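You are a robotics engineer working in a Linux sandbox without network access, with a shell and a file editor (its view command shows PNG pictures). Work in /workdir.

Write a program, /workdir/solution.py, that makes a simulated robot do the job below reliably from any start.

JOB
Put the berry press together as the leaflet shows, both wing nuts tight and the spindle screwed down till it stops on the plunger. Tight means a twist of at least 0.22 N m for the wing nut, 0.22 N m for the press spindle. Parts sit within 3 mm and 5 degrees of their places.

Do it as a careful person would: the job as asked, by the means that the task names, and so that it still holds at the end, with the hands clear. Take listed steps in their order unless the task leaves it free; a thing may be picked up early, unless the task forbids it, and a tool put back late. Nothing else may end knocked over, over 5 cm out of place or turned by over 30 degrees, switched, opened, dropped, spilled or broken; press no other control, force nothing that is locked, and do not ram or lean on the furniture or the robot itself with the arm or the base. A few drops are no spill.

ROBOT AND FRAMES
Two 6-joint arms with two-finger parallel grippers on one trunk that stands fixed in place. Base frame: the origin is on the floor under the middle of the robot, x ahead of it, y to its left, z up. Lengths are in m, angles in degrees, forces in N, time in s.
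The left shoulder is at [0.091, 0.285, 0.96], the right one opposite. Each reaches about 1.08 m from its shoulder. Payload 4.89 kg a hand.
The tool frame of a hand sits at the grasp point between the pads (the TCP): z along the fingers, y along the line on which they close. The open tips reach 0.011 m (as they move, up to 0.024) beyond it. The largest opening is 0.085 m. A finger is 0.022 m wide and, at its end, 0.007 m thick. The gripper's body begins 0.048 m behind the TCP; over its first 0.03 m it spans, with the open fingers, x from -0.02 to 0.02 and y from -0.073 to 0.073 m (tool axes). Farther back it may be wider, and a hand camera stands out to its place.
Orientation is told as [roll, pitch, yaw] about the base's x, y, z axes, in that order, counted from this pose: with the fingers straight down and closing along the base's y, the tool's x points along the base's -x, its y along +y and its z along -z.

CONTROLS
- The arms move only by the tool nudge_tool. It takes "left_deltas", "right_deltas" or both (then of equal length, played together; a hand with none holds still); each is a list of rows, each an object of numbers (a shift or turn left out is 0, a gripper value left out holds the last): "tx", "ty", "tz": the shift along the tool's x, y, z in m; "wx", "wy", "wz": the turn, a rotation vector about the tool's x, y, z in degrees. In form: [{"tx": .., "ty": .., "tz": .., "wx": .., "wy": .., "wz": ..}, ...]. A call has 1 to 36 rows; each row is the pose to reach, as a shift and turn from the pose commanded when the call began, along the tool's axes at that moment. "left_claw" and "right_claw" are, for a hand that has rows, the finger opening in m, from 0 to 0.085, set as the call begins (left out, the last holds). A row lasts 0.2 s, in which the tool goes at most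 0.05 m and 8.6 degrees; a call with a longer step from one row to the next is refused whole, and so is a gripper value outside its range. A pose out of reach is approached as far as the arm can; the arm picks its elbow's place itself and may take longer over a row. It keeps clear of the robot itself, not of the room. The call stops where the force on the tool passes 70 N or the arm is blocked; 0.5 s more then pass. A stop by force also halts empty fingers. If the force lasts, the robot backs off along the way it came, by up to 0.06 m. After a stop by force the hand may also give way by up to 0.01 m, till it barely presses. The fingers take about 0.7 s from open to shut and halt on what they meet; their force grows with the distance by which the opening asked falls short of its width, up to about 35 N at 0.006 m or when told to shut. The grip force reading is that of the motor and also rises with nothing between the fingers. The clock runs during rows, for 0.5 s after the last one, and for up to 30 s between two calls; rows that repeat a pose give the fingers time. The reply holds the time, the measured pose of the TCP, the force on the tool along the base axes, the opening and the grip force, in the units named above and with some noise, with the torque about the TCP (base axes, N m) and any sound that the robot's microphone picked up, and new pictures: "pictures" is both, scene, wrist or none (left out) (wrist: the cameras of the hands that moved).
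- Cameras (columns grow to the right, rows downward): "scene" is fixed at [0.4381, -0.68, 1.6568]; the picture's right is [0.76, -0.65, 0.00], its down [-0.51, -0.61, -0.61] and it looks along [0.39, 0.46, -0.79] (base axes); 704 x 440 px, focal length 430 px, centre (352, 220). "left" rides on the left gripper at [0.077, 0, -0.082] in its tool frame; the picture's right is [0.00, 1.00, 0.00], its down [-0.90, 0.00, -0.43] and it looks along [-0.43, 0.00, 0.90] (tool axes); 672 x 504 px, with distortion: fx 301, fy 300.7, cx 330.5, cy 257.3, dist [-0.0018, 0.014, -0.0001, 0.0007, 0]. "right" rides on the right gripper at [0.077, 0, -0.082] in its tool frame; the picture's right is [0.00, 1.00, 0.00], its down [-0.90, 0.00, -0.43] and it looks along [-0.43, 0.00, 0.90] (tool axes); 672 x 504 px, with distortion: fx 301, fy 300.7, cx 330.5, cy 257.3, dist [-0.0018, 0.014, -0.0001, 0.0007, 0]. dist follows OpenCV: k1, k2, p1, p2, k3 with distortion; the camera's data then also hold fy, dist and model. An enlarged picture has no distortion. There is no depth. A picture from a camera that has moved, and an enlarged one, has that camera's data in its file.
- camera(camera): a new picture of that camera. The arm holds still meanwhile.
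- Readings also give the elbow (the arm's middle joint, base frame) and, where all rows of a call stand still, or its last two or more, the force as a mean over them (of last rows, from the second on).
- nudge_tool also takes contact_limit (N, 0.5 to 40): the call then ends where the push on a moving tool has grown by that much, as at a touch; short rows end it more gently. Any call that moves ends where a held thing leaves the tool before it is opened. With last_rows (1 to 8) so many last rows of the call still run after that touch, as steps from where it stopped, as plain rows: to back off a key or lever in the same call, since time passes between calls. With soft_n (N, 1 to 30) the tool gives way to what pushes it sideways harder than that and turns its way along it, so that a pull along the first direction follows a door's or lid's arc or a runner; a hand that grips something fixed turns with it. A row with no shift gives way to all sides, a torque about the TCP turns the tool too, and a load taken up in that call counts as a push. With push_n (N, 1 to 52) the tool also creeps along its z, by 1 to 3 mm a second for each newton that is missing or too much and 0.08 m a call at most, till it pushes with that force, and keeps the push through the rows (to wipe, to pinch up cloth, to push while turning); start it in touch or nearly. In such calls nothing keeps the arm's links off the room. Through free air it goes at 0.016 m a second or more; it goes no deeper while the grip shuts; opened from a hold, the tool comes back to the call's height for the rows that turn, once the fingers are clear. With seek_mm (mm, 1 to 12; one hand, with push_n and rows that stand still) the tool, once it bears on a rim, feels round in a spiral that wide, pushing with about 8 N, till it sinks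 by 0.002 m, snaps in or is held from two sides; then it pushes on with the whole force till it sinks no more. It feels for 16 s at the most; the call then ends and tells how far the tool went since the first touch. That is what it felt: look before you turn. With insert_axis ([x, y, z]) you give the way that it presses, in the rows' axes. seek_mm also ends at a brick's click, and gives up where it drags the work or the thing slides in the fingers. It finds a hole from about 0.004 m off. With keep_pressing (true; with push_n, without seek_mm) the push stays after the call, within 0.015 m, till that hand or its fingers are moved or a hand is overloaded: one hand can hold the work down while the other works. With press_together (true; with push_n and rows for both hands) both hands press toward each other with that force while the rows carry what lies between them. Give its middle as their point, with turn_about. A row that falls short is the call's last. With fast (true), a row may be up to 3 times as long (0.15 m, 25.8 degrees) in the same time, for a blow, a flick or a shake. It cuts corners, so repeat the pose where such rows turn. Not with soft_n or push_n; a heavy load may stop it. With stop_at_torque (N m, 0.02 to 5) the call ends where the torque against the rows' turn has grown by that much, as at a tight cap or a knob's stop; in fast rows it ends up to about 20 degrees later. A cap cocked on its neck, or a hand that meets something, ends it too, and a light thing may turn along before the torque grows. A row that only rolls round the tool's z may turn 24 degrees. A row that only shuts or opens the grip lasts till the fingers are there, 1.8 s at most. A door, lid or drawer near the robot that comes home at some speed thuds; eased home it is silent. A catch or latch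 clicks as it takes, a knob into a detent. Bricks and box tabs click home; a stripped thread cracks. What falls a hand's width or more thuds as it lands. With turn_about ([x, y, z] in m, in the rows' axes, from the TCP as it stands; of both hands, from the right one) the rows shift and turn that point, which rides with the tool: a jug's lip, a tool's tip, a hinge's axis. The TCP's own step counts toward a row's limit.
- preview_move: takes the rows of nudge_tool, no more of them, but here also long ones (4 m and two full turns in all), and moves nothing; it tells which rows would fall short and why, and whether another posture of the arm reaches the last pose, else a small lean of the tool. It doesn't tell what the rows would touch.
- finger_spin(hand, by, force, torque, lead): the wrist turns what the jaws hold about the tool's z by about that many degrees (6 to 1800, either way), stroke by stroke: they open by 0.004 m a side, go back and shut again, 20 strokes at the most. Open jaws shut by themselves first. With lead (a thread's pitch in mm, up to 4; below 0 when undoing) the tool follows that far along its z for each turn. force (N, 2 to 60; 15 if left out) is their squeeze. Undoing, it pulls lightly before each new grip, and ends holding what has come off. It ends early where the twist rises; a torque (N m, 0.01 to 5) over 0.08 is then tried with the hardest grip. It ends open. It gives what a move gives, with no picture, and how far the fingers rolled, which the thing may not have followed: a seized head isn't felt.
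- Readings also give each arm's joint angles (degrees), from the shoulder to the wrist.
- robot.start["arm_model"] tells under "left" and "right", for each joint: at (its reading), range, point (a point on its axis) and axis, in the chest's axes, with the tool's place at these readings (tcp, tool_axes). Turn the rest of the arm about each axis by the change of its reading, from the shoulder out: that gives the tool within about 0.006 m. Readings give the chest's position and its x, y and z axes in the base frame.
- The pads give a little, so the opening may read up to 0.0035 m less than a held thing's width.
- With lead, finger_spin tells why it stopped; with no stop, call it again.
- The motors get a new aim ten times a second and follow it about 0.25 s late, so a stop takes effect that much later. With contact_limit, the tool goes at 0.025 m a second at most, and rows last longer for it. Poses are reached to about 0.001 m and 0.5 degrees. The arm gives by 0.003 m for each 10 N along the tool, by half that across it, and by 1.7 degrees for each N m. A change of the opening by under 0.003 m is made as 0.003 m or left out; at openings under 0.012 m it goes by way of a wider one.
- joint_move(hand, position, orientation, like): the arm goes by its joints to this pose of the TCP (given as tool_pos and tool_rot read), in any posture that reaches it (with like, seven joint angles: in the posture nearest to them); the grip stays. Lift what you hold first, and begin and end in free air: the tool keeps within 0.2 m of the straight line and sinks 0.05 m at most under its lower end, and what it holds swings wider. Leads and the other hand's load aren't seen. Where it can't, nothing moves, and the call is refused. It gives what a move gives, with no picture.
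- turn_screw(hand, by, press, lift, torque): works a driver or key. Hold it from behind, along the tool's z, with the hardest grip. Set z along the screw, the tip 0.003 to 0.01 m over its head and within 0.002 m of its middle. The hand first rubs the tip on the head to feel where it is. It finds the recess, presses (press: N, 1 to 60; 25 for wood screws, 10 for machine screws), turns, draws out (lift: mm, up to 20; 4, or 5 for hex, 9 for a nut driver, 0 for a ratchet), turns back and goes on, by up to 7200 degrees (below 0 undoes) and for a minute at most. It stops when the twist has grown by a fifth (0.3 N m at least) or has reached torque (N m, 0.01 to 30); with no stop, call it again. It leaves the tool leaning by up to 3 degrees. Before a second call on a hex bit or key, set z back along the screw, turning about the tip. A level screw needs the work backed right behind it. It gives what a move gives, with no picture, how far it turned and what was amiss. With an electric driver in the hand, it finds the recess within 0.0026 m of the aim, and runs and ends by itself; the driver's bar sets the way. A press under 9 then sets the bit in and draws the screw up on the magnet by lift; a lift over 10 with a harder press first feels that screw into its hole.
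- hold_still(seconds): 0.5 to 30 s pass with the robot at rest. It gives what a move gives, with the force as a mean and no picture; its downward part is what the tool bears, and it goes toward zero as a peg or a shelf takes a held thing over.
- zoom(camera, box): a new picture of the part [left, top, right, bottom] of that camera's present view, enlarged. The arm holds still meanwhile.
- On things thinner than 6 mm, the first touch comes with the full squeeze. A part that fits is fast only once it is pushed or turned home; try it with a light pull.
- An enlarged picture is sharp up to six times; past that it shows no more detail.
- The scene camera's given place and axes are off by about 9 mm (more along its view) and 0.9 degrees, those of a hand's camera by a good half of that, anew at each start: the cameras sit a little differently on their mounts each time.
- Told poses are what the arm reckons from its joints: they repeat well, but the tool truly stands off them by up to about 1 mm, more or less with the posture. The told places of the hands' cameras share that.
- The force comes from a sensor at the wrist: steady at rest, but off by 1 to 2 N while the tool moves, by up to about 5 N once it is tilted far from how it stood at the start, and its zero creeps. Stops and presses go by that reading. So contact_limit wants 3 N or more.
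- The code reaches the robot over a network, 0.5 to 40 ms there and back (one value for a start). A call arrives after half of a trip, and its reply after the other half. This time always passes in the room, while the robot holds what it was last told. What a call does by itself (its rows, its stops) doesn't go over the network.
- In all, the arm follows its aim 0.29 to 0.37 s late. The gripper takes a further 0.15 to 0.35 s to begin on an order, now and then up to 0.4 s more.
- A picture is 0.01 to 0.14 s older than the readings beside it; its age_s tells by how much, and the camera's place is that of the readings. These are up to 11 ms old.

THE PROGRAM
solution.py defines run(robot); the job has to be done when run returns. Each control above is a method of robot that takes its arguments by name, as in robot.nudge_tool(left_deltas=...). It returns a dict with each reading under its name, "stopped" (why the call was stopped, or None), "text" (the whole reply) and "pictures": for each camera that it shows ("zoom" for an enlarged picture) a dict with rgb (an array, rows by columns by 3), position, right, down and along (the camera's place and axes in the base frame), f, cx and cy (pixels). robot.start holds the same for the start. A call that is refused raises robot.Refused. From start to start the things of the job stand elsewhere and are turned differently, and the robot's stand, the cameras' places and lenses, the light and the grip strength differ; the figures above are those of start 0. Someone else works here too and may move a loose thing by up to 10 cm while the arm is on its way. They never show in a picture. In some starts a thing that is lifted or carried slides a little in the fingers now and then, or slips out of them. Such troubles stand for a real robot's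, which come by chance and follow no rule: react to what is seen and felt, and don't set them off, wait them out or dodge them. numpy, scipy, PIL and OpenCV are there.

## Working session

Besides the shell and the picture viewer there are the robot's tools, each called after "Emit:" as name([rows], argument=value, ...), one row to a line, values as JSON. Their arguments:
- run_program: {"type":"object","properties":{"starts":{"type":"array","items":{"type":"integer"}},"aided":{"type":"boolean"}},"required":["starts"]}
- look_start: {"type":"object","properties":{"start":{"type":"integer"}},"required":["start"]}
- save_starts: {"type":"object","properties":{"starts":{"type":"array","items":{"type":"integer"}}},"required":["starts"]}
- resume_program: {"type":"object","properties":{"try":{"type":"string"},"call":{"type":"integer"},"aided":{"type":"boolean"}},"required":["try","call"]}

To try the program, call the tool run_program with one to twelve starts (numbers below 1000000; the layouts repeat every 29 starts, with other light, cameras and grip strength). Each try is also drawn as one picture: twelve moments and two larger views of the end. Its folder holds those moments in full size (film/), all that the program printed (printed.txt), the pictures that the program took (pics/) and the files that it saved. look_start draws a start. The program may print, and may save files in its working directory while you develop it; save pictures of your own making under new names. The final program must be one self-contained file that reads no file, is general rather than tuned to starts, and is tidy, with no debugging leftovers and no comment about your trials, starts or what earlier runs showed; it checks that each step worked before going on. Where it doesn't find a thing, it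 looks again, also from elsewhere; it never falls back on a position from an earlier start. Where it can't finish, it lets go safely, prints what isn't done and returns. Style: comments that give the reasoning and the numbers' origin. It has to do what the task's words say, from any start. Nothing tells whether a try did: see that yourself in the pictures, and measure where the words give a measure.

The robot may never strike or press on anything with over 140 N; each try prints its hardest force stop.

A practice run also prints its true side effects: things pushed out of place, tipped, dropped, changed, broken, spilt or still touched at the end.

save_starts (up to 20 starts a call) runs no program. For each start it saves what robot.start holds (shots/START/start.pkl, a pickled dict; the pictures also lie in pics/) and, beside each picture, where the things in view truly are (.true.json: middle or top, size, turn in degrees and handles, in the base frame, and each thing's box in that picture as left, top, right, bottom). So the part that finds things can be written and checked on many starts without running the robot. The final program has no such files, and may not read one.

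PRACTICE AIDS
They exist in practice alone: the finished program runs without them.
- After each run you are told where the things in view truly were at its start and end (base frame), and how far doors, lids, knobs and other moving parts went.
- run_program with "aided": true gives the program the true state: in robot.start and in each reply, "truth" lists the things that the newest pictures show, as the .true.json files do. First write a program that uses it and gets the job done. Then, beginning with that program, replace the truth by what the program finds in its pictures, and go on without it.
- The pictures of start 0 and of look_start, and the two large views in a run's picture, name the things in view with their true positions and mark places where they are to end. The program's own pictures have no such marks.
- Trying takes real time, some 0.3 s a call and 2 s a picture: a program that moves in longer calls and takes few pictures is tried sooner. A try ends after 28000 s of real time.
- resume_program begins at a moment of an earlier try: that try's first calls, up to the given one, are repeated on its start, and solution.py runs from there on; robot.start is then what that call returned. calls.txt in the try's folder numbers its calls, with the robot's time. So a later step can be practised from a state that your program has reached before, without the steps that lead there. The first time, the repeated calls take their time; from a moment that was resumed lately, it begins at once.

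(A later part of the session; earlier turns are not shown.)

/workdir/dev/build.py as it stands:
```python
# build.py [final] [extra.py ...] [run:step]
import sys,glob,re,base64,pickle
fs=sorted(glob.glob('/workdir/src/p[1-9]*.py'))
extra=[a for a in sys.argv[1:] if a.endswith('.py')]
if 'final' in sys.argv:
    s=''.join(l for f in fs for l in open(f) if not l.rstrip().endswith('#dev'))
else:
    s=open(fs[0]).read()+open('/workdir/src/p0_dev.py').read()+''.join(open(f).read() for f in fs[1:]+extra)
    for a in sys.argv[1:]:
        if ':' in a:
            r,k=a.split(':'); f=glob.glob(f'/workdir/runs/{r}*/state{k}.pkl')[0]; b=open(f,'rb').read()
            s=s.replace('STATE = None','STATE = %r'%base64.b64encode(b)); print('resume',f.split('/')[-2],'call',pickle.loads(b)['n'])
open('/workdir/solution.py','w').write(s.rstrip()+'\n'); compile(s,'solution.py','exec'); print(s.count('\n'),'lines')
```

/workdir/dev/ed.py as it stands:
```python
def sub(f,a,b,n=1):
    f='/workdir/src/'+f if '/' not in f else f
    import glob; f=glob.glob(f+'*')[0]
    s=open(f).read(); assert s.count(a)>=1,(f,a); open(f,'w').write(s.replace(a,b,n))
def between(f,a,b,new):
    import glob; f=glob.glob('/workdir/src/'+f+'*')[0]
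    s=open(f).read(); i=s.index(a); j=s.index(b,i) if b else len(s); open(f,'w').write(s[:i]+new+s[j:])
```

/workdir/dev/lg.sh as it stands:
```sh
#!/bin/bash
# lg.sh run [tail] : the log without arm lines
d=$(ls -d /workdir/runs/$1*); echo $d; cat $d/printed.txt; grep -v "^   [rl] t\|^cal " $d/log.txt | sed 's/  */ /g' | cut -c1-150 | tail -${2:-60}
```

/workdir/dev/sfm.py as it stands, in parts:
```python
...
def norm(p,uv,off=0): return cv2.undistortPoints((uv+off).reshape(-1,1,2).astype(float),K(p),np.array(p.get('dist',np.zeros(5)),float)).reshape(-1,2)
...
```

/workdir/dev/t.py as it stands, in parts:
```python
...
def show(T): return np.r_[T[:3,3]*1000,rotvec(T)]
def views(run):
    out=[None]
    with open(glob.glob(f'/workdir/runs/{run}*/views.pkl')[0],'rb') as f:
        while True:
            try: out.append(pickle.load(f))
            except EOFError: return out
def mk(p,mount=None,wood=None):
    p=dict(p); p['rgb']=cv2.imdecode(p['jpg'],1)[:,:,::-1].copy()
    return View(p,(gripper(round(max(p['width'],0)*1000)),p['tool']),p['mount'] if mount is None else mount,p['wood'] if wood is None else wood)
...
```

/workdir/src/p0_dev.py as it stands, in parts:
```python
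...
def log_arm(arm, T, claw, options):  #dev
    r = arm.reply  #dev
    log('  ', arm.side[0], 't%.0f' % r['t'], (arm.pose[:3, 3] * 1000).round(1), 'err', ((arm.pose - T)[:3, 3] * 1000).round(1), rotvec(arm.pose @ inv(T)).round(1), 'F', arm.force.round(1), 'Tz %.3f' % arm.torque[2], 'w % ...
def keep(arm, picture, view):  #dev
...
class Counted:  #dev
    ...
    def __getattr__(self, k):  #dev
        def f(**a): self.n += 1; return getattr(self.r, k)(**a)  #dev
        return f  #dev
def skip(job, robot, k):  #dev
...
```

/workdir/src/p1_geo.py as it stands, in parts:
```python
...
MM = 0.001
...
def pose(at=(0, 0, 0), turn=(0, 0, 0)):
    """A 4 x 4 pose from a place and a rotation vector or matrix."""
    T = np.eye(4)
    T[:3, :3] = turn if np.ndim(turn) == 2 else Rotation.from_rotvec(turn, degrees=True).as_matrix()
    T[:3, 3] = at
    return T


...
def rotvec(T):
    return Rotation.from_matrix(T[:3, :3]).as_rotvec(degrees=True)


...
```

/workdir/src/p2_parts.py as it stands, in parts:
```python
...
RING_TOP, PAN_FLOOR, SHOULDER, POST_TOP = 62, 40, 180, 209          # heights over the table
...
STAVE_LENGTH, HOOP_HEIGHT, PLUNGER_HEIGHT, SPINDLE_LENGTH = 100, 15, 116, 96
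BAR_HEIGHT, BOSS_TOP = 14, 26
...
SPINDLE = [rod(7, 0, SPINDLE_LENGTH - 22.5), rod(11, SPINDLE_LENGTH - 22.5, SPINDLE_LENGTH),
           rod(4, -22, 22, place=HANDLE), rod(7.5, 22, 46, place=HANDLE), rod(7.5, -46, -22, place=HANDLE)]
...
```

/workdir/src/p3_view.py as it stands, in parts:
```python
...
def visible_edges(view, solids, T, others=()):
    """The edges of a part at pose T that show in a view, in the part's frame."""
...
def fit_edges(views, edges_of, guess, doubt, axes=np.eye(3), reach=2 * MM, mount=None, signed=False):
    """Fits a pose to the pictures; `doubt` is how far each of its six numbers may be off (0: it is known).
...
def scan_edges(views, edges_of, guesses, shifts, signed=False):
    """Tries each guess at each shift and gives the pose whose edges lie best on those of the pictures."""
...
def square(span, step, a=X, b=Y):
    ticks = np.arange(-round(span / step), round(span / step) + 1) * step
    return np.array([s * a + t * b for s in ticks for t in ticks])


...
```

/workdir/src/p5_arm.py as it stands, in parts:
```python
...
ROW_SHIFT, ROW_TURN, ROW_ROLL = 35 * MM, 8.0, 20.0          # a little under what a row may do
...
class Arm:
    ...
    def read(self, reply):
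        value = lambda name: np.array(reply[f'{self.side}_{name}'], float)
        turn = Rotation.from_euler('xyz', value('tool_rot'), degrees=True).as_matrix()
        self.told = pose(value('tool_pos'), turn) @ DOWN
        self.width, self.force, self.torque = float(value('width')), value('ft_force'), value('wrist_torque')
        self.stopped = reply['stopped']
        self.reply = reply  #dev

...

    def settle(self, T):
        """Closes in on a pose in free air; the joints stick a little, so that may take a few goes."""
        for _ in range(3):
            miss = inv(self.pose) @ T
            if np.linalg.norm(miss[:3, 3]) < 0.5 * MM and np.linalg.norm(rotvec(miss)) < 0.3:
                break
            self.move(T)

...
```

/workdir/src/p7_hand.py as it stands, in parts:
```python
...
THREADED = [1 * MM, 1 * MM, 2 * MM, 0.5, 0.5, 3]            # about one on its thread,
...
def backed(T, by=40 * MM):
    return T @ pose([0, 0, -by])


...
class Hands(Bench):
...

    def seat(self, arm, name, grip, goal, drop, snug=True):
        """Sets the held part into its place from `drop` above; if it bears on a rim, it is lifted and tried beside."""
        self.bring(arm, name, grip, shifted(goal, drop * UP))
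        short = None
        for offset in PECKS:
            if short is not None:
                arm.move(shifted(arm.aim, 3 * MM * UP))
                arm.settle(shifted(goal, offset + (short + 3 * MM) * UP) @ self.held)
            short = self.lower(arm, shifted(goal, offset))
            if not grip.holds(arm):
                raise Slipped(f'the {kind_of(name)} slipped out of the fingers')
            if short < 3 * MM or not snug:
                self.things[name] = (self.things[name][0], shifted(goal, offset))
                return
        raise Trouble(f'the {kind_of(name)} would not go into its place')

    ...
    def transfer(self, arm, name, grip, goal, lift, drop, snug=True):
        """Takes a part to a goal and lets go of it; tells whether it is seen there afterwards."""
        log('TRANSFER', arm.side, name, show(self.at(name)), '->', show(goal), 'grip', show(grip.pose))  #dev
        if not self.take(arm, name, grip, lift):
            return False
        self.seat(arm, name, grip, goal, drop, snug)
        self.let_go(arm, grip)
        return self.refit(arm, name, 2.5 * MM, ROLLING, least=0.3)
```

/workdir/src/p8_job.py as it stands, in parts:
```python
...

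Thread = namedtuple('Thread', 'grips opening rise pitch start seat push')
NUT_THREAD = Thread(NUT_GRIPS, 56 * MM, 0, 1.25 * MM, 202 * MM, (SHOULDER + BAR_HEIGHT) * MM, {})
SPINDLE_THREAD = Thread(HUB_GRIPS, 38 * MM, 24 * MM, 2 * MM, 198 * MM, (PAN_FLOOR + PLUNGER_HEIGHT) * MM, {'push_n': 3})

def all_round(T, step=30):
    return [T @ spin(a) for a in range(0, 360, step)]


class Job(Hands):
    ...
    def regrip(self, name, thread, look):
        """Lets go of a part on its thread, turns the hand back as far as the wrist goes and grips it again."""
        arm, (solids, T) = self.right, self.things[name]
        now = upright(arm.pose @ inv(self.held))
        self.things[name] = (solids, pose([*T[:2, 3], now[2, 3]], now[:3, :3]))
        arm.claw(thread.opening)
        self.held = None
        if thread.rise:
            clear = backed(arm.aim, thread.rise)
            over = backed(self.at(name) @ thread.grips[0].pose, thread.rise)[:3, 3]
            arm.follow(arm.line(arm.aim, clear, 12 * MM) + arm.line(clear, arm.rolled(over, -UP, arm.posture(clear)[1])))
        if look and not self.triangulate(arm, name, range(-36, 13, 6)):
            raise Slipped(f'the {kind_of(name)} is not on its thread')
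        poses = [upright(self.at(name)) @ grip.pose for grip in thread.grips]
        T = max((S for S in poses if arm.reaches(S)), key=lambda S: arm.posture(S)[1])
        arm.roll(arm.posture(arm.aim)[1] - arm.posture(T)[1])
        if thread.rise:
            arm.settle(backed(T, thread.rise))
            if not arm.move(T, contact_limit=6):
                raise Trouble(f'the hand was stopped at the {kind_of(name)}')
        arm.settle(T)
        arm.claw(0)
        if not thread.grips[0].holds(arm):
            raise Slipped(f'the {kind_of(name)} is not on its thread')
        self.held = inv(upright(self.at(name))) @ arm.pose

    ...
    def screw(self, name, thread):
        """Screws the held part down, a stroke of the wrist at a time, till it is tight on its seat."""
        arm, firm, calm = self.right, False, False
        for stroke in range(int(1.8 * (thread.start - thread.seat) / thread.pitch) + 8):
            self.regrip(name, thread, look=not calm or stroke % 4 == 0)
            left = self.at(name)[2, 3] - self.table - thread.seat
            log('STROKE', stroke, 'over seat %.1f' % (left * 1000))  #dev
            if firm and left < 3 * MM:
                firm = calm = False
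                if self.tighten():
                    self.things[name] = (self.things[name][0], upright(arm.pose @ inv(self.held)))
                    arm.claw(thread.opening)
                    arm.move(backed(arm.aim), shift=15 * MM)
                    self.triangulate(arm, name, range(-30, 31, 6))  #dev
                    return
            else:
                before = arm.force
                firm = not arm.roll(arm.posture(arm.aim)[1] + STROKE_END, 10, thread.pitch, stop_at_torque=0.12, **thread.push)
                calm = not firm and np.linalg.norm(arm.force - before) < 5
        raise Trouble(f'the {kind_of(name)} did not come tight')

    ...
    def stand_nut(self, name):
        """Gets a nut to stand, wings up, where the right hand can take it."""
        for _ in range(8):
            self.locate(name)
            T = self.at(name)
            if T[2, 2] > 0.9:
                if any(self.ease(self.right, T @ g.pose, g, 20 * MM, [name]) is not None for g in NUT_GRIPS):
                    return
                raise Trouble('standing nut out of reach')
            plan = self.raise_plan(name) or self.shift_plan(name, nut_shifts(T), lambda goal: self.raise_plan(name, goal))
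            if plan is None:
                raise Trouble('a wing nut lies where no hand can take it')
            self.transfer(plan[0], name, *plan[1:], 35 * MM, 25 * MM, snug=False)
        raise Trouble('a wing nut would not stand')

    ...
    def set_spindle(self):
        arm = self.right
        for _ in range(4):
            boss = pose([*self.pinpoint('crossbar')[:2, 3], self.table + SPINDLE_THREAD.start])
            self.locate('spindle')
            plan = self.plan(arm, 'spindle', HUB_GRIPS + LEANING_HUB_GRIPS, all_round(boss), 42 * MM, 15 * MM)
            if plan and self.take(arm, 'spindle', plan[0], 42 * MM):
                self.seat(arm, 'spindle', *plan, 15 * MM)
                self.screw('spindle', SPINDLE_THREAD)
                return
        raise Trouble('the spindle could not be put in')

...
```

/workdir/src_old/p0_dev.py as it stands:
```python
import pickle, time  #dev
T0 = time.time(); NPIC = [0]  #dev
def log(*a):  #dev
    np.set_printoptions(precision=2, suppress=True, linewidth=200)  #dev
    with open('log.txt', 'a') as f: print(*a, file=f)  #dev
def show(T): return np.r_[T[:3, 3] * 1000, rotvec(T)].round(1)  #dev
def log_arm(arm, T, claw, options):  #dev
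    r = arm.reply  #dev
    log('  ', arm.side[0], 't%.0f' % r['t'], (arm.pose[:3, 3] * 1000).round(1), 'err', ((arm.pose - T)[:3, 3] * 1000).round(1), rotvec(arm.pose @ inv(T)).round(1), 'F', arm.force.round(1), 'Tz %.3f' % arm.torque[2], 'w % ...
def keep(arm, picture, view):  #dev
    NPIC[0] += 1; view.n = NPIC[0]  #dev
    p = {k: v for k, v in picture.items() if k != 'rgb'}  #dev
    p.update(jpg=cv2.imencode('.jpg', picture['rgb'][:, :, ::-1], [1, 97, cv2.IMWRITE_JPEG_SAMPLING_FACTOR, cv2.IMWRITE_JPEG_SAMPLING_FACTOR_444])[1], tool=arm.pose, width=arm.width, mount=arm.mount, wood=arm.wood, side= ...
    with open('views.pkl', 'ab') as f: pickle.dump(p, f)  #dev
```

View /workdir/v/a.png

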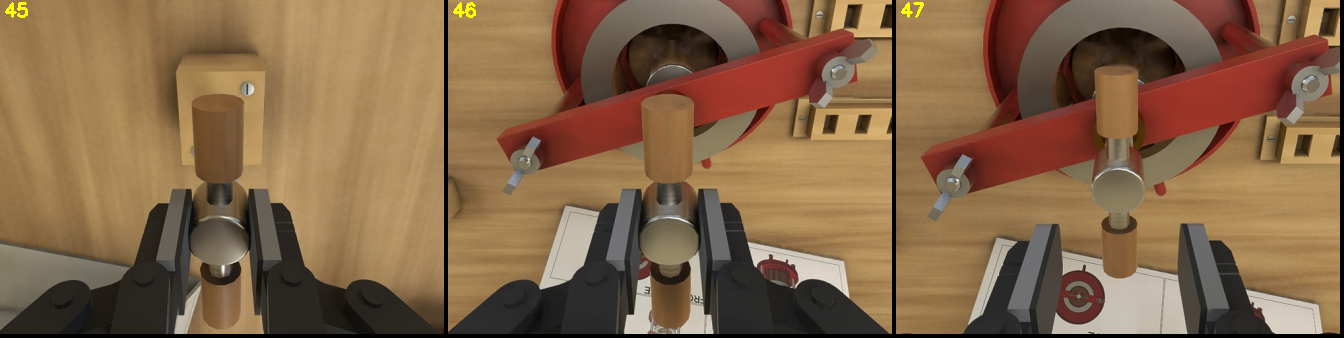

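```bash
cd /workdir; cat > dev/u2.py <<'E'
exec(open('/workdir/dev/t.py').read())
P=views('023'); V=[mk(P[47])]
e=lambda v,T:visible_edges(v,SPINDLE,T)
for z in np.arange(.905,.936,.003):
    g=scan_edges(V,e,[pose([.734,-.1755,z])],square(1.5*MM,.5*MM)); T,q,_=fit_edges(V,e,g,THREADED,reach=1.5*MM); print(z,show(T),round(q,2))
E
python dev/u2.py
```

```text
0.905 [ 733.55 -175.57  906.96    0.     -0.06    0.26] 0.69
0.908 [ 732.64 -175.65  907.57   -0.08    0.32    0.19] 0.72
0.911 [ 732.26 -175.65  907.87   -0.1     0.46    0.14] 0.74
0.914 [ 731.83 -175.61  912.77   -0.12    0.01    0.31] 0.53
0.917 [ 733.86 -175.81  916.1    -0.07    0.23    0.24] 0.4
0.92 [ 733.46 -175.84  919.28   -0.1     0.18    0.04] 0.43
0.923 [ 733.15 -175.81  920.32   -0.09    0.14   -0.01] 0.42
0.926 [ 733.47 -175.85  923.91   -0.02    0.03   -0.23] 0.33
0.929 [ 734.34 -175.63  927.29    0.06    0.61    0.36] 0.31
0.932 [ 733.08 -175.72  930.56    0.06    0.35    0.34] 0.29
0.935 [ 732.76 -175.8   934.03   -0.18    0.07    0.87] 0.26
```

```bash
cd /workdir; python - <<'E'
exec(open('/workdir/dev/ed.py').read())
sub('p8',"2 * MM, 198 * MM,","2 * MM, 167.5 * MM,")
sub('p8',"all_round(boss), 42 * MM, 15 * MM)","all_round(boss), 42 * MM, 50 * MM)")
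sub('p8',"self.seat(arm, 'spindle', *plan, 15 * MM)","self.seat(arm, 'spindle', *plan, 50 * MM)")
E
python dev/build.py 023:8
```

```text
resume 023_start22 call 967
1600 lines
```

Emit:
resume_program(try="023_start22", call=967)

```text
start 22: the program ran to its end; ended at 1742 s after 182 calls; force stops 0; side effects: none; picture: runs/024_start22/film.png
truly, at the start (base frame, m): press pan middle [0.748, -0.17, 0.846], turned 107.0 degrees; oak stave middle [0.7, 0.2, 0.798], turned -90.0 degrees; oak stave middle [0.7, 0.162, 0.798], turned -90.0 degrees; oak stave middle [0.7, 0.124, 0.798], turned -90.0 degrees; oak stave middle [0.7, 0.086, 0.798], turned -90.0 degrees; oak stave middle [0.7, 0.048, 0.798], turned -90.0 degrees; oak stave middle [0.7, 0.01, 0.798], turned -90.0 degrees; oak stave middle [0.82, 0.2, 0.798], turned -90.0 degrees; oak stave middle [0.82, 0.162, 0.798], turned -90.0 degrees; oak stave middle [0.82, 0.124, 0.798], turned -90.0 degrees; oak stave middle [0.82, 0.086, 0.798], turned -90.0 degrees; oak stave middle [0.82, 0.048, 0.798], turned -90.0 degrees; oak stave middle [0.82, 0.01, 0.798], turned -90.0 degrees; wooden plunger middle [0.723, -0.658, 0.798], turned 34.0 degrees; top hoop middle [0.706, -0.424, 0.747], turned -97.0 degrees; crossbar middle [0.838, -0.523, 0.753], turned -101.0 degrees
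truly, at the end (base frame, m): press pan middle [0.748, -0.17, 0.846], turned 107.0 degrees; oak stave middle [0.721, -0.23, 0.83], turned -103.0 degrees; oak stave middle [0.68, -0.191, 0.83], turned -163.0 degrees; oak stave middle [0.679, -0.162, 0.83], turned -13.0 degrees; oak stave middle [0.692, -0.135, 0.83], turned -43.0 degrees; oak stave middle [0.75, -0.228, 0.83], turned 107.0 degrees; oak stave middle [0.747, -0.119, 0.83], turned -103.0 degrees; oak stave middle [0.772, -0.132, 0.83], turned -133.0 degrees; oak stave middle [0.788, -0.157, 0.83], turned -163.0 degrees; oak stave middle [0.79, -0.186, 0.83], turned -13.0 degrees; oak stave middle [0.776, -0.212, 0.83], turned -43.0 degrees; oak stave middle [0.695, -0.216, 0.83], turned -133.0 degrees; wooden plunger middle [0.735, -0.174, 0.838], turned 81.0 degrees; top hoop middle [0.735, -0.174, 0.875], turned -50.0 degrees; crossbar middle [0.734, -0.175, 0.933], turned -73.0 degrees; wing nut middle [0.705, -0.081, 0.948], turned -36.0 degrees
```

```bash
cd /workdir; dev/lg.sh 024 150 | grep -v "^refit spindle" | sed 's/np.float64//g' | cut -c1-130; f=$(ls runs/024*/log.txt); grep "push_n\|contact_limit': 9" $f | cut -c1-170
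```

```text
/workdir/runs/024_start22
STEP 8 call 967 real 702
refit crossbar 1 [ 734.1 -176. 916.2 0.7 -0.6 106.7] moved [ 1. -1.1 -1.7] 0.73
refit crossbar 2 [ 733.3 -176.3 917.4 -0.2 -0.6 106.6] moved [-0.8 -0.3 1.2] 0.75
 crossing [ 733.8 -175.9 916.7 -0.2 -0.6 106.6]
sight spindle 4 [ 930. -494. 739.1 0. 0. 0. ] [ 929.1 -500.5 747.5 0. 0. 89.5] from last [ 4. 8. -57.] 0.74
in hand spindle 6 [-0.2 0.1 -0.2 -0.1 0.4 -0. ] 0.7
in hand spindle 7 [ 0.7 -0.1 -0.9 0.2 1. 0. ] 0.73
short 2.3
 crossing [ 733.3 -176. 906.6 0. -0.1 -0.2]
STROKE 0 over seat 11.6
STROKE 1 over seat 10.4
STROKE 2 over seat 8.5
STROKE 3 over seat 6.9
 crossing [ 733.4 -176.7 901.6 -0.1 0.4 29.8]
STROKE 4 over seat 6.5
STROKE 5 over seat 5.2
STROKE 6 over seat 3.6
STROKE 7 over seat 2.1
 crossing [ 733.5 -176.2 895.5 0. 0.3 28.5]
STROKE 8 over seat 0.4
 crossing [ 733. -176.1 895.1 0.1 -0.1 19.7]
STROKE 9 over seat 0.1
twist [(0.01), (0.0), (0.01), (0.0), (0.01)]
twist [(0.3), (0.28), (0.26), (0.26), (0.25)]
twist [(0.31), (0.3), (0.3), (0.28), (0.29)]
twist [(0.36), (0.35), (0.34), (0.3), (0.32)]
twist [(0.35), (0.31), (0.31), (0.32), (0.28)]
twist [(0.39), (0.4), (0.38), (0.36), (0.35)]
 crossing [ 733.1 -175.8 894.7 0.2 0.1 7.9]
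STEP 9 call 1148 real 1186
   r t1504 [ 733.3 -176.4 1011.6] err [-1.7 -0.   4.8] [ 0.1 -0.   0.2] F [-1.4  0.1 -3.4] Tz 0.010 w 22.1  {'contact_limit': 9} stopped in row 3 (right hand): the force 
   r t1520 [ 733.7 -176.1 1009.7] err [ 0.5 -0.2 -0. ] [-0.   0.  -0.5] F [ 3.1 -2.3  1.9] Tz 0.070 w 22.1  {'stop_at_torque': 0.12, 'push_n': 3}  
   r t1540 [ 733.5 -176.2 1008.2] err [ 0.4 -0.3  0.2] [-0.1  0.1 -0.3] F [ 0.1 -0.5  3.8] Tz 0.070 w 22.1  {'stop_at_torque': 0.12, 'push_n': 3}  
   r t1561 [ 733.2 -176.3 1005.4] err [-0.  -0.4 -0.6] [ 0.1  0.3 -0.4] F [ 0.4 -1.3  4.1] Tz 0.040 w 22.1  {'stop_at_torque': 0.12, 'push_n': 3}  
   r t1581 [ 733.5 -176.1 1003.7] err [ 0.1 -0.  -0.7] [-0.2  0.2  0.1] F [0.6 0.2 4. ] Tz 0.070 w 22.1  {'stop_at_torque': 0.12, 'push_n': 3}  
   r t1603 [ 734.  -176.2 1003.6] err [ 0.7  0.3 -0.4] [ 0.2 -0.1  0.3] F [1.8 0.8 2.9] Tz 0.050 w 22.1  {'stop_at_torque': 0.12, 'push_n': 3}  
   r t1622 [ 733.9 -176.2 1002.5] err [ 0.6  0.4 -0.5] [0.2 0.1 0.1] F [2.5 1.7 3.7] Tz 0.070 w 22.1  {'stop_at_torque': 0.12, 'push_n': 3}  
   r t1640 [ 733.9 -176.4 1001. ] err [ 0.5  0.2 -0.4] [ 0.  -0.1 -0.2] F [3.6 1.7 1.7] Tz 0.040 w 22.1  {'stop_at_torque': 0.12, 'push_n': 3}  
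   r t1659 [ 734.  -176.2  999.6] err [ 0.6  0.7 -0.4] [ 0.1 -0.3 -0.3] F [4.1 2.4 2.1] Tz 0.070 w 22.1  {'stop_at_torque': 0.12, 'push_n': 3}  
   r t1677 [ 733.9 -176.4  999.2] err [ 0.3 -0.2  1. ] [ -0.4   0.3 170. ] F [ 0.3  0.1 -0.4] Tz -0.180 w 22.1  {'stop_at_torque': 0.12, 'push_n': 3} stopped in row 3 (ri
```

View /workdir/runs/024_start22/film.png

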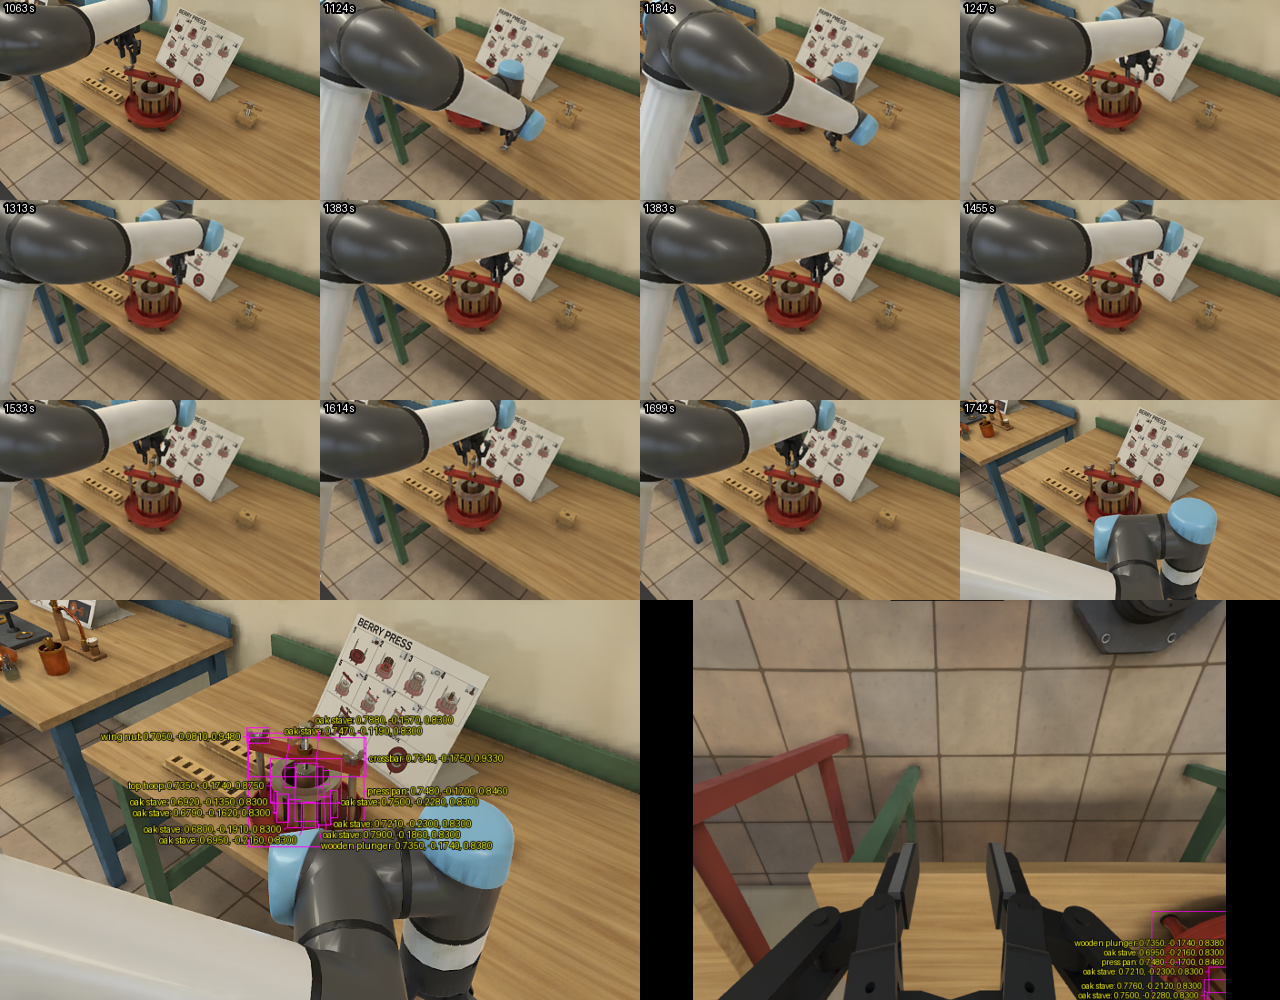

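```bash
cd /workdir; nproc; free -g | head -2; for d in runs/*; do echo $d $(stat -c %y $d/calls.txt | cut -c12-19) $(stat -c %w $d | cut -c12-19) $(tail -1 $d/calls.txt); done; du -sh runs; df -h . | tail -1
```

```text
2
               total        used        free      shared  buff/cache   available
Mem:               3           0           3           0           0           3
runs/002_start1 23:03:20
runs/004_start0 00:00:00 23:05:55 16 16.8 s camera
runs/005_start0 00:00:00 23:07:13 26 23.7 s zoom
runs/006_start4 00:00:00 23:11:16 84 89.9 s zoom
runs/007_start4 00:00:00 23:17:10 84 95.8 s zoom
runs/008_start11 00:00:00 23:21:01 36 66.1 s camera
runs/009_start0 00:00:00 23:25:22 40 54.2 s zoom
runs/009_start12 00:00:00 23:25:24 30 37.0 s camera
runs/009_start13 00:00:00 23:25:37 30 37.8 s camera
runs/009_start19 00:00:00 23:25:39 30 38.0 s camera
runs/009_start23 00:00:00 23:25:24 30 35.7 s camera
runs/009_start24 00:00:00 23:25:23 30 36.0 s camera
runs/009_start26 00:00:00 23:25:40 30 35.8 s camera
runs/009_start6 00:00:00 23:25:40 30 38.3 s camera
runs/010_start22 00:00:00 23:39:20 167 306.3 s nudge_tool
runs/011_start22 00:00:00 23:47:53 102 188.3 s zoom
runs/012_start22 00:00:00 23:53:25 133 252.1 s nudge_tool
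runs/013_start22 00:00:00 00:01:26 154 283.9 s zoom
runs/014_start22 00:00:00 00:10:15 167 298.6 s zoom
runs/015_start22 00:00:00 00:15:05 176 309.6 s zoom
runs/016_start22 00:00:00 00:16:34 254 505.6 s zoom
runs/017_start22 00:00:00 00:21:22 230 516.4 s zoom
runs/018_start22 00:00:00 00:25:51 264 495.5 s zoom
runs/019_start22 00:00:00 00:44:09 432 723.7 s zoom
runs/020_start22 00:00:00 00:59:34 578 939.8 s nudge_tool
runs/021_start22 00:00:00 01:27:08 414 682.6 s zoom
runs/022_start22 00:00:00 01:29:51 771 1163.5 s nudge_tool
runs/023_start22 00:00:00 01:52:55 989 1504.3 s zoom
runs/024_start22 00:00:00 02:27:51 1149 1742.4 s nudge_tool
802M	runs
/dev/vda        252G  2.4G   79G   3% /stat: cannot statx 'runs/002_start1/calls.txt': No such file or directory
tail: cannot open 'runs/002_start1/calls.txt' for reading: No such file or directory
```

```bash
cd /workdir; python - <<'E'
exec(open('/workdir/dev/ed.py').read())
sub('p8',"pitch start seat push')","pitch start seat')")
sub('p8',"(SHOULDER + BAR_HEIGHT) * MM, {})","(SHOULDER + BAR_HEIGHT) * MM)")
sub('p8',"2 * MM, 167.5 * MM, (PAN_FLOOR + PLUNGER_HEIGHT) * MM, {'push_n': 3})","3 * MM, 167.5 * MM, (PAN_FLOOR + PLUNGER_HEIGHT) * MM)")
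sub('p8',"STROKE_END, 10, thread.pitch, stop_at_torque=0.12, **thread.push)","STROKE_END, ROW_ROLL if left > 2 * MM + thread.pitch else 10, thread.pitch, stop_at_torque=0.12)")
sub('p8',"int(1.8 * (thread.start - thread.seat) / thread.pitch) + 8","int(3 * (thread.start - thread.seat) / thread.pitch) + 8")
sub('p8',"arm.settle(backed(T, thread.rise))","arm.settle(backed(T, thread.rise), 2 * MM)")
sub('p8',"        arm.settle(T)\n","        arm.settle(T, 0.9 * MM)\n")
sub('p8',"*plan, 50 * MM)","*plan, 50 * MM, 10 * MM)")
sub('p8',"snug=False","slack=np.inf")
sub('p7',"snug=True","slack=3 * MM",2)
sub('p7',"short < 3 * MM or not snug","short < slack")
sub('p7',"drop, snug)","drop, slack)")
sub('p5',"def settle(self, T):","def settle(self, T, within=0.6 * MM):")
sub('p5',"< 0.5 * MM and np.linalg.norm(rotvec(miss)) < 0.3:","< within and np.linalg.norm(rotvec(miss)) < 0.6:")
sub('p0',"""        def f(**a): self.n += 1; return getattr(self.r, k)(**a)  #dev
""","""        def f(**a):  #dev
            self.n += 1; r = getattr(self.r, k)(**a)  #dev
            if r.get('truth'): pickle.dump((self.n, NPIC[0] + 1, r['truth']), open('truth.pkl', 'ab'))  #dev
            return r  #dev
""")
sub('p0',"'t%.0f' % r['t'],","'#%d' % arm.robot.n, 't%.0f' % r['t'],")
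sub('p0',"r['stopped'] or '',","(r['stopped'] or '').split(';')[0].split(': ')[-1],")
E
sed -i 's/\^   \[rl\] t/^   [rl] [t#]/' dev/lg.sh; python dev/build.py
```

```text
1603 lines
```

Emit:
run_program(starts=[0,1,2,6,7,8,9,10], aided=true)

```text
start 0: the program ran to its end; ended at 375 s after 220 calls; force stops 0; side effects: press stave is still touched; picture: runs/025_start0/film.png
truly, at the start (base frame, m): press pan middle [0.801, -0.081, 0.846], turned -111.0 degrees; oak stave middle [0.75, 0.3, 0.798], turned -90.0 degrees; oak stave middle [0.75, 0.262, 0.798], turned -90.0 degrees; oak stave middle [0.75, 0.224, 0.798], turned -90.0 degrees; oak stave middle [0.75, 0.186, 0.798], turned -90.0 degrees; oak stave middle [0.75, 0.148, 0.798], turned -90.0 degrees; oak stave middle [0.75, 0.11, 0.798], turned -90.0 degrees; oak stave middle [0.87, 0.3, 0.798], turned -90.0 degrees; oak stave middle [0.87, 0.262, 0.798], turned -90.0 degrees; oak stave middle [0.87, 0.224, 0.798], turned -90.0 degrees; oak stave middle [0.87, 0.186, 0.798], turned -90.0 degrees; oak stave middle [0.87, 0.148, 0.798], turned -90.0 degrees; oak stave middle [0.87, 0.11, 0.798], turned -90.0 degrees; wooden plunger middle [0.773, -0.573, 0.798], turned -154.0 degrees; top hoop middle [0.766, -0.328, 0.747], turned -89.0 degrees; crossbar middle [0.906, -0.477, 0.753], turned 100.0 degrees
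truly, at the end (base frame, m): press pan middle [0.763, -0.097, 0.846], turned -112.0 degrees; oak stave middle [0.75, 0.3, 0.798], turned -90.0 degrees; oak stave middle [0.75, 0.148, 0.828], turned -91.0 degrees; oak stave middle [0.812, -0.147, 0.83], turned -52.0 degrees; oak stave middle [0.785, -0.159, 0.83], turned -82.0 degrees; oak stave middle [0.798, -0.05, 0.83], turned -112.0 degrees; oak stave middle [0.755, -0.155, 0.83], turned 68.0 degrees; oak stave middle [0.87, 0.3, 0.798], turned -90.0 degrees; oak stave middle [0.87, 0.262, 0.798], turned -90.0 degrees; oak stave middle [0.87, 0.224, 0.798], turned -90.0 degrees; oak stave middle [0.87, 0.186, 0.798], turned -90.0 degrees; oak stave middle [0.87, 0.148, 0.798], turned -90.0 degrees; oak stave middle [0.829, -0.123, 0.83], turned -22.0 degrees; wooden plunger middle [0.773, -0.573, 0.798], turned -154.0 degrees; top hoop middle [0.766, -0.328, 0.747], turned -89.0 degrees; crossbar middle [0.906, -0.477, 0.753], turned 100.0 degrees
Gave up: there is no free way for the stave. Not done: the staves, the hoop, the plunger, the crossbar, the first wing nut, the second wing nut, the spindle, clearing the hands

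start 1: the program ran to its end; ended at 200 s after 111 calls; force stops 0; side effects: none; picture: runs/025_start1/film.png
truly, at the start (base frame, m): press pan middle [0.845, -0.159, 0.846], turned -84.0 degrees; oak stave middle [0.7, 0.25, 0.798], turned -90.0 degrees; oak stave middle [0.7, 0.212, 0.798], turned -90.0 degrees; oak stave middle [0.7, 0.174, 0.798], turned -90.0 degrees; oak stave middle [0.7, 0.136, 0.798], turned -90.0 degrees; oak stave middle [0.7, 0.098, 0.798], turned -90.0 degrees; oak stave middle [0.7, 0.06, 0.798], turned -90.0 degrees; oak stave middle [0.82, 0.25, 0.798], turned -90.0 degrees; oak stave middle [0.82, 0.212, 0.798], turned -90.0 degrees; oak stave middle [0.82, 0.174, 0.798], turned -90.0 degrees; oak stave middle [0.82, 0.136, 0.798], turned -90.0 degrees; oak stave middle [0.82, 0.098, 0.798], turned -90.0 degrees; oak stave middle [0.82, 0.06, 0.798], turned -90.0 degrees; wooden plunger middle [0.663, -0.548, 0.798], turned -54.0 degrees; top hoop middle [0.729, -0.395, 0.747], turned -85.0 degrees; crossbar middle [0.88, -0.61, 0.753], turned 32.0 degrees
truly, at the end (base frame, m): press pan middle [0.806, -0.172, 0.846], turned -86.0 degrees; oak stave middle [0.7, 0.25, 0.798], turned -90.0 degrees; oak stave middle [0.7, 0.212, 0.798], turned -90.0 degrees; oak stave middle [0.7, 0.174, 0.798], turned -90.0 degrees; oak stave middle [0.853, -0.218, 0.83], turned -56.0 degrees; oak stave middle [0.816, -0.114, 0.83], turned -86.0 degrees; oak stave middle [0.824, -0.228, 0.83], turned 95.0 degrees; oak stave middle [0.82, 0.25, 0.798], turned -90.0 degrees; oak stave middle [0.82, 0.212, 0.798], turned -90.0 degrees; oak stave middle [0.82, 0.174, 0.798], turned -90.0 degrees; oak stave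 middle [0.82, 0.136, 0.798], turned -90.0 degrees; oak stave middle [0.82, 0.098, 0.798], turned -90.0 degrees; oak stave middle [0.82, 0.06, 0.798], turned -90.0 degrees; wooden plunger middle [0.663, -0.548, 0.798], turned -54.0 degrees; top hoop middle [0.729, -0.395, 0.747], turned -85.0 degrees; crossbar middle [0.88, -0.61, 0.753], turned 32.0 degrees
Gave up: stave not set. Not done: the staves, the hoop, the plunger, the crossbar, the first wing nut, the second wing nut, the spindle, clearing the hands

start 2: the program ran to its end; ended at 205 s after 115 calls; force stops 0; side effects: press stave is still touched; picture: runs/025_start2/film.png
truly, at the start (base frame, m): press pan middle [0.825, -0.2, 0.846], turned -90.0 degrees; oak stave middle [0.7, 0.2, 0.798], turned -90.0 degrees; oak stave middle [0.7, 0.162, 0.798], turned -90.0 degrees; oak stave middle [0.7, 0.124, 0.798], turned -90.0 degrees; oak stave middle [0.7, 0.086, 0.798], turned -90.0 degrees; oak stave middle [0.7, 0.048, 0.798], turned -90.0 degrees; oak stave middle [0.7, 0.01, 0.798], turned -90.0 degrees; oak stave middle [0.82, 0.2, 0.798], turned -90.0 degrees; oak stave middle [0.82, 0.162, 0.798], turned -90.0 degrees; oak stave middle [0.82, 0.124, 0.798], turned -90.0 degrees; oak stave middle [0.82, 0.086, 0.798], turned -90.0 degrees; oak stave middle [0.82, 0.048, 0.798], turned -90.0 degrees; oak stave middle [0.82, 0.01, 0.798], turned -90.0 degrees; wooden plunger middle [0.742, -0.595, 0.798], turned 172.0 degrees; top hoop middle [0.684, -0.429, 0.747], turned -127.0 degrees; crossbar middle [0.851, -0.582, 0.753], turned 85.0 degrees
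truly, at the end (base frame, m): press pan middle [0.814, -0.204, 0.846], turned -90.0 degrees; oak stave middle [0.7, 0.2, 0.798], turned -90.0 degrees; oak stave middle [0.7, 0.162, 0.798], turned -90.0 degrees; oak stave middle [0.7, 0.124, 0.828], turned -90.0 degrees; oak stave middle [0.858, -0.253, 0.83], turned -60.0 degrees; oak stave middle [0.829, -0.148, 0.83], turned -90.0 degrees; oak stave middle [0.829, -0.261, 0.83], turned 90.0 degrees; oak stave middle [0.82, 0.2, 0.798], turned -90.0 degrees; oak stave middle [0.82, 0.162, 0.798], turned -90.0 degrees; oak stave middle [0.82, 0.124, 0.798], turned -90.0 degrees; oak stave middle [0.82, 0.086, 0.798], turned -90.0 degrees; oak stave middle [0.82, 0.048, 0.798], turned -90.0 degrees; oak stave middle [0.82, 0.01, 0.798], turned -90.0 degrees; wooden plunger middle [0.742, -0.595, 0.798], turned 172.0 degrees; top hoop middle [0.684, -0.429, 0.747], turned -127.0 degrees; crossbar middle [0.851, -0.582, 0.753], turned 85.0 degrees
Gave up: there is no free way for the stave. Not done: the staves, the hoop, the plunger, the crossbar, the first wing nut, the second wing nut, the spindle, clearing the hands

start 6: the program ran to its end; ended at 71 s after 42 calls; force stops 0; side effects: none; picture: runs/025_start6/film.png
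truly, at the start (base frame, m): press pan middle [0.847, -0.171, 0.846], turned -177.0 degrees; oak stave middle [0.75, 0.2, 0.798], turned -90.0 degrees; oak stave middle [0.75, 0.162, 0.798], turned -90.0 degrees; oak stave middle [0.75, 0.124, 0.798], turned -90.0 degrees; oak stave middle [0.75, 0.086, 0.798], turned -90.0 degrees; oak stave middle [0.75, 0.048, 0.798], turned -90.0 degrees; oak stave middle [0.75, 0.01, 0.798], turned -90.0 degrees; oak stave middle [0.87, 0.2, 0.798], turned -90.0 degrees; oak stave middle [0.87, 0.162, 0.798], turned -90.0 degrees; oak stave middle [0.87, 0.124, 0.798], turned -90.0 degrees; oak stave middle [0.87, 0.086, 0.798], turned -90.0 degrees; oak stave middle [0.87, 0.048, 0.798], turned -90.0 degrees; oak stave middle [0.87, 0.01, 0.798], turned -90.0 degrees; wooden plunger middle [0.744, -0.69, 0.798], turned 27.0 degrees; top hoop middle [0.798, -0.454, 0.747], turned 22.0 degrees; crossbar middle [0.925, -0.644, 0.753], turned -143.0 degrees
truly, at the end (base frame, m): press pan middle [0.847, -0.171, 0.846], turned -177.0 degrees; oak stave middle [0.75, 0.2, 0.798], turned -90.0 degrees; oak stave middle [0.75, 0.162, 0.798], turned -90.0 degrees; oak stave middle [0.75, 0.124, 0.798], turned -90.0 degrees; oak stave middle [0.75, 0.086, 0.798], turned -90.0 degrees; oak stave middle [0.75, 0.048, 0.798], turned -90.0 degrees; oak stave middle [0.75, 0.01, 0.798], turned -90.0 degrees; oak stave middle [0.87, 0.2, 0.798], turned -90.0 degrees; oak stave middle [0.87, 0.162, 0.798], turned -90.0 degrees; oak stave middle [0.87, 0.124, 0.798], turned -90.0 degrees; oak stave middle [0.87, 0.086, 0.798], turned -90.0 degrees; oak stave middle [0.87, 0.048, 0.798], turned -90.0 degrees; oak stave middle [0.87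, 0.01, 0.798], turned -90.0 degrees; wooden plunger middle [0.744, -0.69, 0.798], turned 27.0 degrees; top hoop middle [0.798, -0.454, 0.747], turned 22.0 degrees; crossbar middle [0.925, -0.644, 0.753], turned -143.0 degrees
Gave up: the stave rack was not found. Not done: finding the parts, drawing the pan near, the staves, the hoop, the plunger, the crossbar, the first wing nut, the second wing nut, the spindle, clearing the hands

start 7: the program ran to its end; ended at 49 s after 29 calls; force stops 0; side effects: none; picture: runs/025_start7/film.png
truly, at the start (base frame, m): press pan middle [0.879, -0.177, 0.846], turned -15.0 degrees; oak stave middle [0.75, 0.2, 0.798], turned -90.0 degrees; oak stave middle [0.75, 0.162, 0.798], turned -90.0 degrees; oak stave middle [0.75, 0.124, 0.798], turned -90.0 degrees; oak stave middle [0.75, 0.086, 0.798], turned -90.0 degrees; oak stave middle [0.75, 0.048, 0.798], turned -90.0 degrees; oak stave middle [0.75, 0.01, 0.798], turned -90.0 degrees; oak stave middle [0.87, 0.2, 0.798], turned -90.0 degrees; oak stave middle [0.87, 0.162, 0.798], turned -90.0 degrees; oak stave middle [0.87, 0.124, 0.798], turned -90.0 degrees; oak stave middle [0.87, 0.086, 0.798], turned -90.0 degrees; oak stave middle [0.87, 0.048, 0.798], turned -90.0 degrees; oak stave middle [0.87, 0.01, 0.798], turned -90.0 degrees; wooden plunger middle [0.76, -0.741, 0.798], turned -76.0 degrees; top hoop middle [0.731, -0.463, 0.747], turned 91.0 degrees; crossbar middle [0.874, -0.623, 0.753], turned 102.0 degrees
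truly, at the end (base frame, m): press pan middle [0.879, -0.177, 0.846], turned -15.0 degrees; oak stave middle [0.75, 0.2, 0.798], turned -90.0 degrees; oak stave middle [0.75, 0.162, 0.798], turned -90.0 degrees; oak stave middle [0.75, 0.124, 0.798], turned -90.0 degrees; oak stave middle [0.75, 0.086, 0.798], turned -90.0 degrees; oak stave middle [0.75, 0.048, 0.798], turned -90.0 degrees; oak stave middle [0.75, 0.01, 0.798], turned -90.0 degrees; oak stave middle [0.87, 0.2, 0.798], turned -90.0 degrees; oak stave middle [0.87, 0.162, 0.798], turned -90.0 degrees; oak stave middle [0.87, 0.124, 0.798], turned -90.0 degrees; oak stave middle [0.87, 0.086, 0.798], turned -90.0 degrees; oak stave middle [0.87, 0.048, 0.798], turned -90.0 degrees; oak stave middle [0.87, 0.01, 0.798], turned -90.0 degrees; wooden plunger middle [0.76, -0.741, 0.798], turned -76.0 degrees; top hoop middle [0.731, -0.463, 0.747], turned 91.0 degrees; crossbar middle [0.874, -0.623, 0.753], turned 102.0 degrees
Gave up: the right camera could not be calibrated. Not done: finding the parts, drawing the pan near, the staves, the hoop, the plunger, the crossbar, the first wing nut, the second wing nut, the spindle, clearing the hands

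start 8: the program ran to its end; ended at 49 s after 29 calls; force stops 0; side effects: none; picture: runs/025_start8/film.png
truly, at the start (base frame, m): press pan middle [0.825, -0.15, 0.846], turned -90.0 degrees; oak stave middle [0.7, 0.25, 0.798], turned -90.0 degrees; oak stave middle [0.7, 0.212, 0.798], turned -90.0 degrees; oak stave middle [0.7, 0.174, 0.798], turned -90.0 degrees; oak stave middle [0.7, 0.136, 0.798], turned -90.0 degrees; oak stave middle [0.7, 0.098, 0.798], turned -90.0 degrees; oak stave middle [0.7, 0.06, 0.798], turned -90.0 degrees; oak stave middle [0.82, 0.25, 0.798], turned -90.0 degrees; oak stave middle [0.82, 0.212, 0.798], turned -90.0 degrees; oak stave middle [0.82, 0.174, 0.798], turned -90.0 degrees; oak stave middle [0.82, 0.136, 0.798], turned -90.0 degrees; oak stave middle [0.82, 0.098, 0.798], turned -90.0 degrees; oak stave middle [0.82, 0.06, 0.798], turned -90.0 degrees; wooden plunger middle [0.724, -0.551, 0.798], turned 56.0 degrees; top hoop middle [0.695, -0.388, 0.747], turned -100.0 degrees; crossbar middle [0.847, -0.438, 0.753], turned -92.0 degrees
truly, at the end (base frame, m): press pan middle [0.825, -0.15, 0.846], turned -90.0 degrees; oak stave middle [0.7, 0.25, 0.798], turned -90.0 degrees; oak stave middle [0.7, 0.212, 0.798], turned -90.0 degrees; oak stave middle [0.7, 0.174, 0.798], turned -90.0 degrees; oak stave middle [0.7, 0.136, 0.798], turned -90.0 degrees; oak stave middle [0.7, 0.098, 0.798], turned -90.0 degrees; oak stave middle [0.7, 0.06, 0.798], turned -90.0 degrees; oak stave middle [0.82, 0.25, 0.798], turned -90.0 degrees; oak stave middle [0.82, 0.212, 0.798], turned -90.0 degrees; oak stave middle [0.82, 0.174, 0.798], turned -90.0 degrees; oak stave middle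 [0.82, 0.136, 0.798], turned -90.0 degrees; oak stave middle [0.82, 0.098, 0.798], turned -90.0 degrees; oak stave middle [0.82, 0.06, 0.798], turned -90.0 degrees; wooden plunger middle [0.724, -0.551, 0.798], turned 56.0 degrees; top hoop middle [0.695, -0.388, 0.747], turned -100.0 degrees; crossbar middle [0.847, -0.438, 0.753], turned -92.0 degrees
Gave up: the right camera could not be calibrated. Not done: finding the parts, drawing the pan near, the staves, the hoop, the plunger, the crossbar, the first wing nut, the second wing nut, the spindle, clearing the hands

start 9: the program ran to its end; ended at 49 s after 29 calls; force stops 0; side effects: none; picture: runs/025_start9/film.png
truly, at the start (base frame, m): press pan middle [0.825, -0.1, 0.846], turned -90.0 degrees; oak stave middle [0.7, 0.3, 0.798], turned -90.0 degrees; oak stave middle [0.7, 0.262, 0.798], turned -90.0 degrees; oak stave middle [0.7, 0.224, 0.798], turned -90.0 degrees; oak stave middle [0.7, 0.186, 0.798], turned -90.0 degrees; oak stave middle [0.7, 0.148, 0.798], turned -90.0 degrees; oak stave middle [0.7, 0.11, 0.798], turned -90.0 degrees; oak stave middle [0.82, 0.3, 0.798], turned -90.0 degrees; oak stave middle [0.82, 0.262, 0.798], turned -90.0 degrees; oak stave middle [0.82, 0.224, 0.798], turned -90.0 degrees; oak stave middle [0.82, 0.186, 0.798], turned -90.0 degrees; oak stave middle [0.82, 0.148, 0.798], turned -90.0 degrees; oak stave middle [0.82, 0.11, 0.798], turned -90.0 degrees; wooden plunger middle [0.787, -0.616, 0.798], turned -117.0 degrees; top hoop middle [0.727, -0.416, 0.747], turned 140.0 degrees; crossbar middle [0.864, -0.393, 0.753], turned -86.0 degrees
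truly, at the end (base frame, m): press pan middle [0.825, -0.1, 0.846], turned -90.0 degrees; oak stave middle [0.7, 0.3, 0.798], turned -90.0 degrees; oak stave middle [0.7, 0.262, 0.798], turned -90.0 degrees; oak stave middle [0.7, 0.224, 0.798], turned -90.0 degrees; oak stave middle [0.7, 0.186, 0.798], turned -90.0 degrees; oak stave middle [0.7, 0.148, 0.798], turned -90.0 degrees; oak stave middle [0.7, 0.11, 0.798], turned -90.0 degrees; oak stave middle [0.82, 0.3, 0.798], turned -90.0 degrees; oak stave middle [0.82, 0.262, 0.798], turned -90.0 degrees; oak stave middle [0.82, 0.224, 0.798], turned -90.0 degrees; oak stave middle [0.82, 0.186, 0.798], turned -90.0 degrees; oak stave middle [0.82, 0.148, 0.798], turned -90.0 degrees; oak stave middle [0.82, 0.11, 0.798], turned -90.0 degrees; wooden plunger middle [0.787, -0.616, 0.798], turned -117.0 degrees; top hoop middle [0.727, -0.416, 0.747], turned 140.0 degrees; crossbar middle [0.864, -0.393, 0.753], turned -86.0 degrees
Gave up: the right camera could not be calibrated. Not done: finding the parts, drawing the pan near, the staves, the hoop, the plunger, the crossbar, the first wing nut, the second wing nut, the spindle, clearing the hands

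start 10: the program ran to its end; ended at 49 s after 29 calls; force stops 0; side effects: none; picture: runs/025_start10/film.png
truly, at the start (base frame, m): press pan middle [0.796, -0.176, 0.846], turned 19.0 degrees; oak stave middle [0.7, 0.2, 0.798], turned -90.0 degrees; oak stave middle [0.7, 0.162, 0.798], turned -90.0 degrees; oak stave middle [0.7, 0.124, 0.798], turned -90.0 degrees; oak stave middle [0.7, 0.086, 0.798], turned -90.0 degrees; oak stave middle [0.7, 0.048, 0.798], turned -90.0 degrees; oak stave middle [0.7, 0.01, 0.798], turned -90.0 degrees; oak stave middle [0.82, 0.2, 0.798], turned -90.0 degrees; oak stave middle [0.82, 0.162, 0.798], turned -90.0 degrees; oak stave middle [0.82, 0.124, 0.798], turned -90.0 degrees; oak stave middle [0.82, 0.086, 0.798], turned -90.0 degrees; oak stave middle [0.82, 0.048, 0.798], turned -90.0 degrees; oak stave middle [0.82, 0.01, 0.798], turned -90.0 degrees; wooden plunger middle [0.729, -0.616, 0.798], turned -4.0 degrees; top hoop middle [0.717, -0.439, 0.747], turned -87.0 degrees; crossbar middle [0.848, -0.482, 0.753], turned -100.0 degrees
truly, at the end (base frame, m): press pan middle [0.796, -0.176, 0.846], turned 19.0 degrees; oak stave middle [0.7, 0.2, 0.798], turned -90.0 degrees; oak stave middle [0.7, 0.162, 0.798], turned -90.0 degrees; oak stave middle [0.7, 0.124, 0.798], turned -90.0 degrees; oak stave middle [0.7, 0.086, 0.798], turned -90.0 degrees; oak stave middle [0.7, 0.048, 0.798], turned -90.0 degrees; oak stave middle [0.7, 0.01, 0.798], turned -90.0 degrees; oak stave middle [0.82, 0.2, 0.798], turned -90.0 degrees; oak stave middle [0.82, 0.162, 0.798], turned -90.0 degrees; oak stave middle [0.82, 0.124, 0.798], turned -90.0 degrees; oak stave middle [0.82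, 0.086, 0.798], turned -90.0 degrees; oak stave middle [0.82, 0.048, 0.798], turned -90.0 degrees; oak stave middle [0.82, 0.01, 0.798], turned -90.0 degrees; wooden plunger middle [0.729, -0.616, 0.798], turned -4.0 degrees; top hoop middle [0.717, -0.439, 0.747], turned -87.0 degrees; crossbar middle [0.848, -0.482, 0.753], turned -100.0 degrees
Gave up: the right camera could not be calibrated. Not done: finding the parts, drawing the pan near, the staves, the hoop, the plunger, the crossbar, the first wing nut, the second wing nut, the spindle, clearing the hands
```

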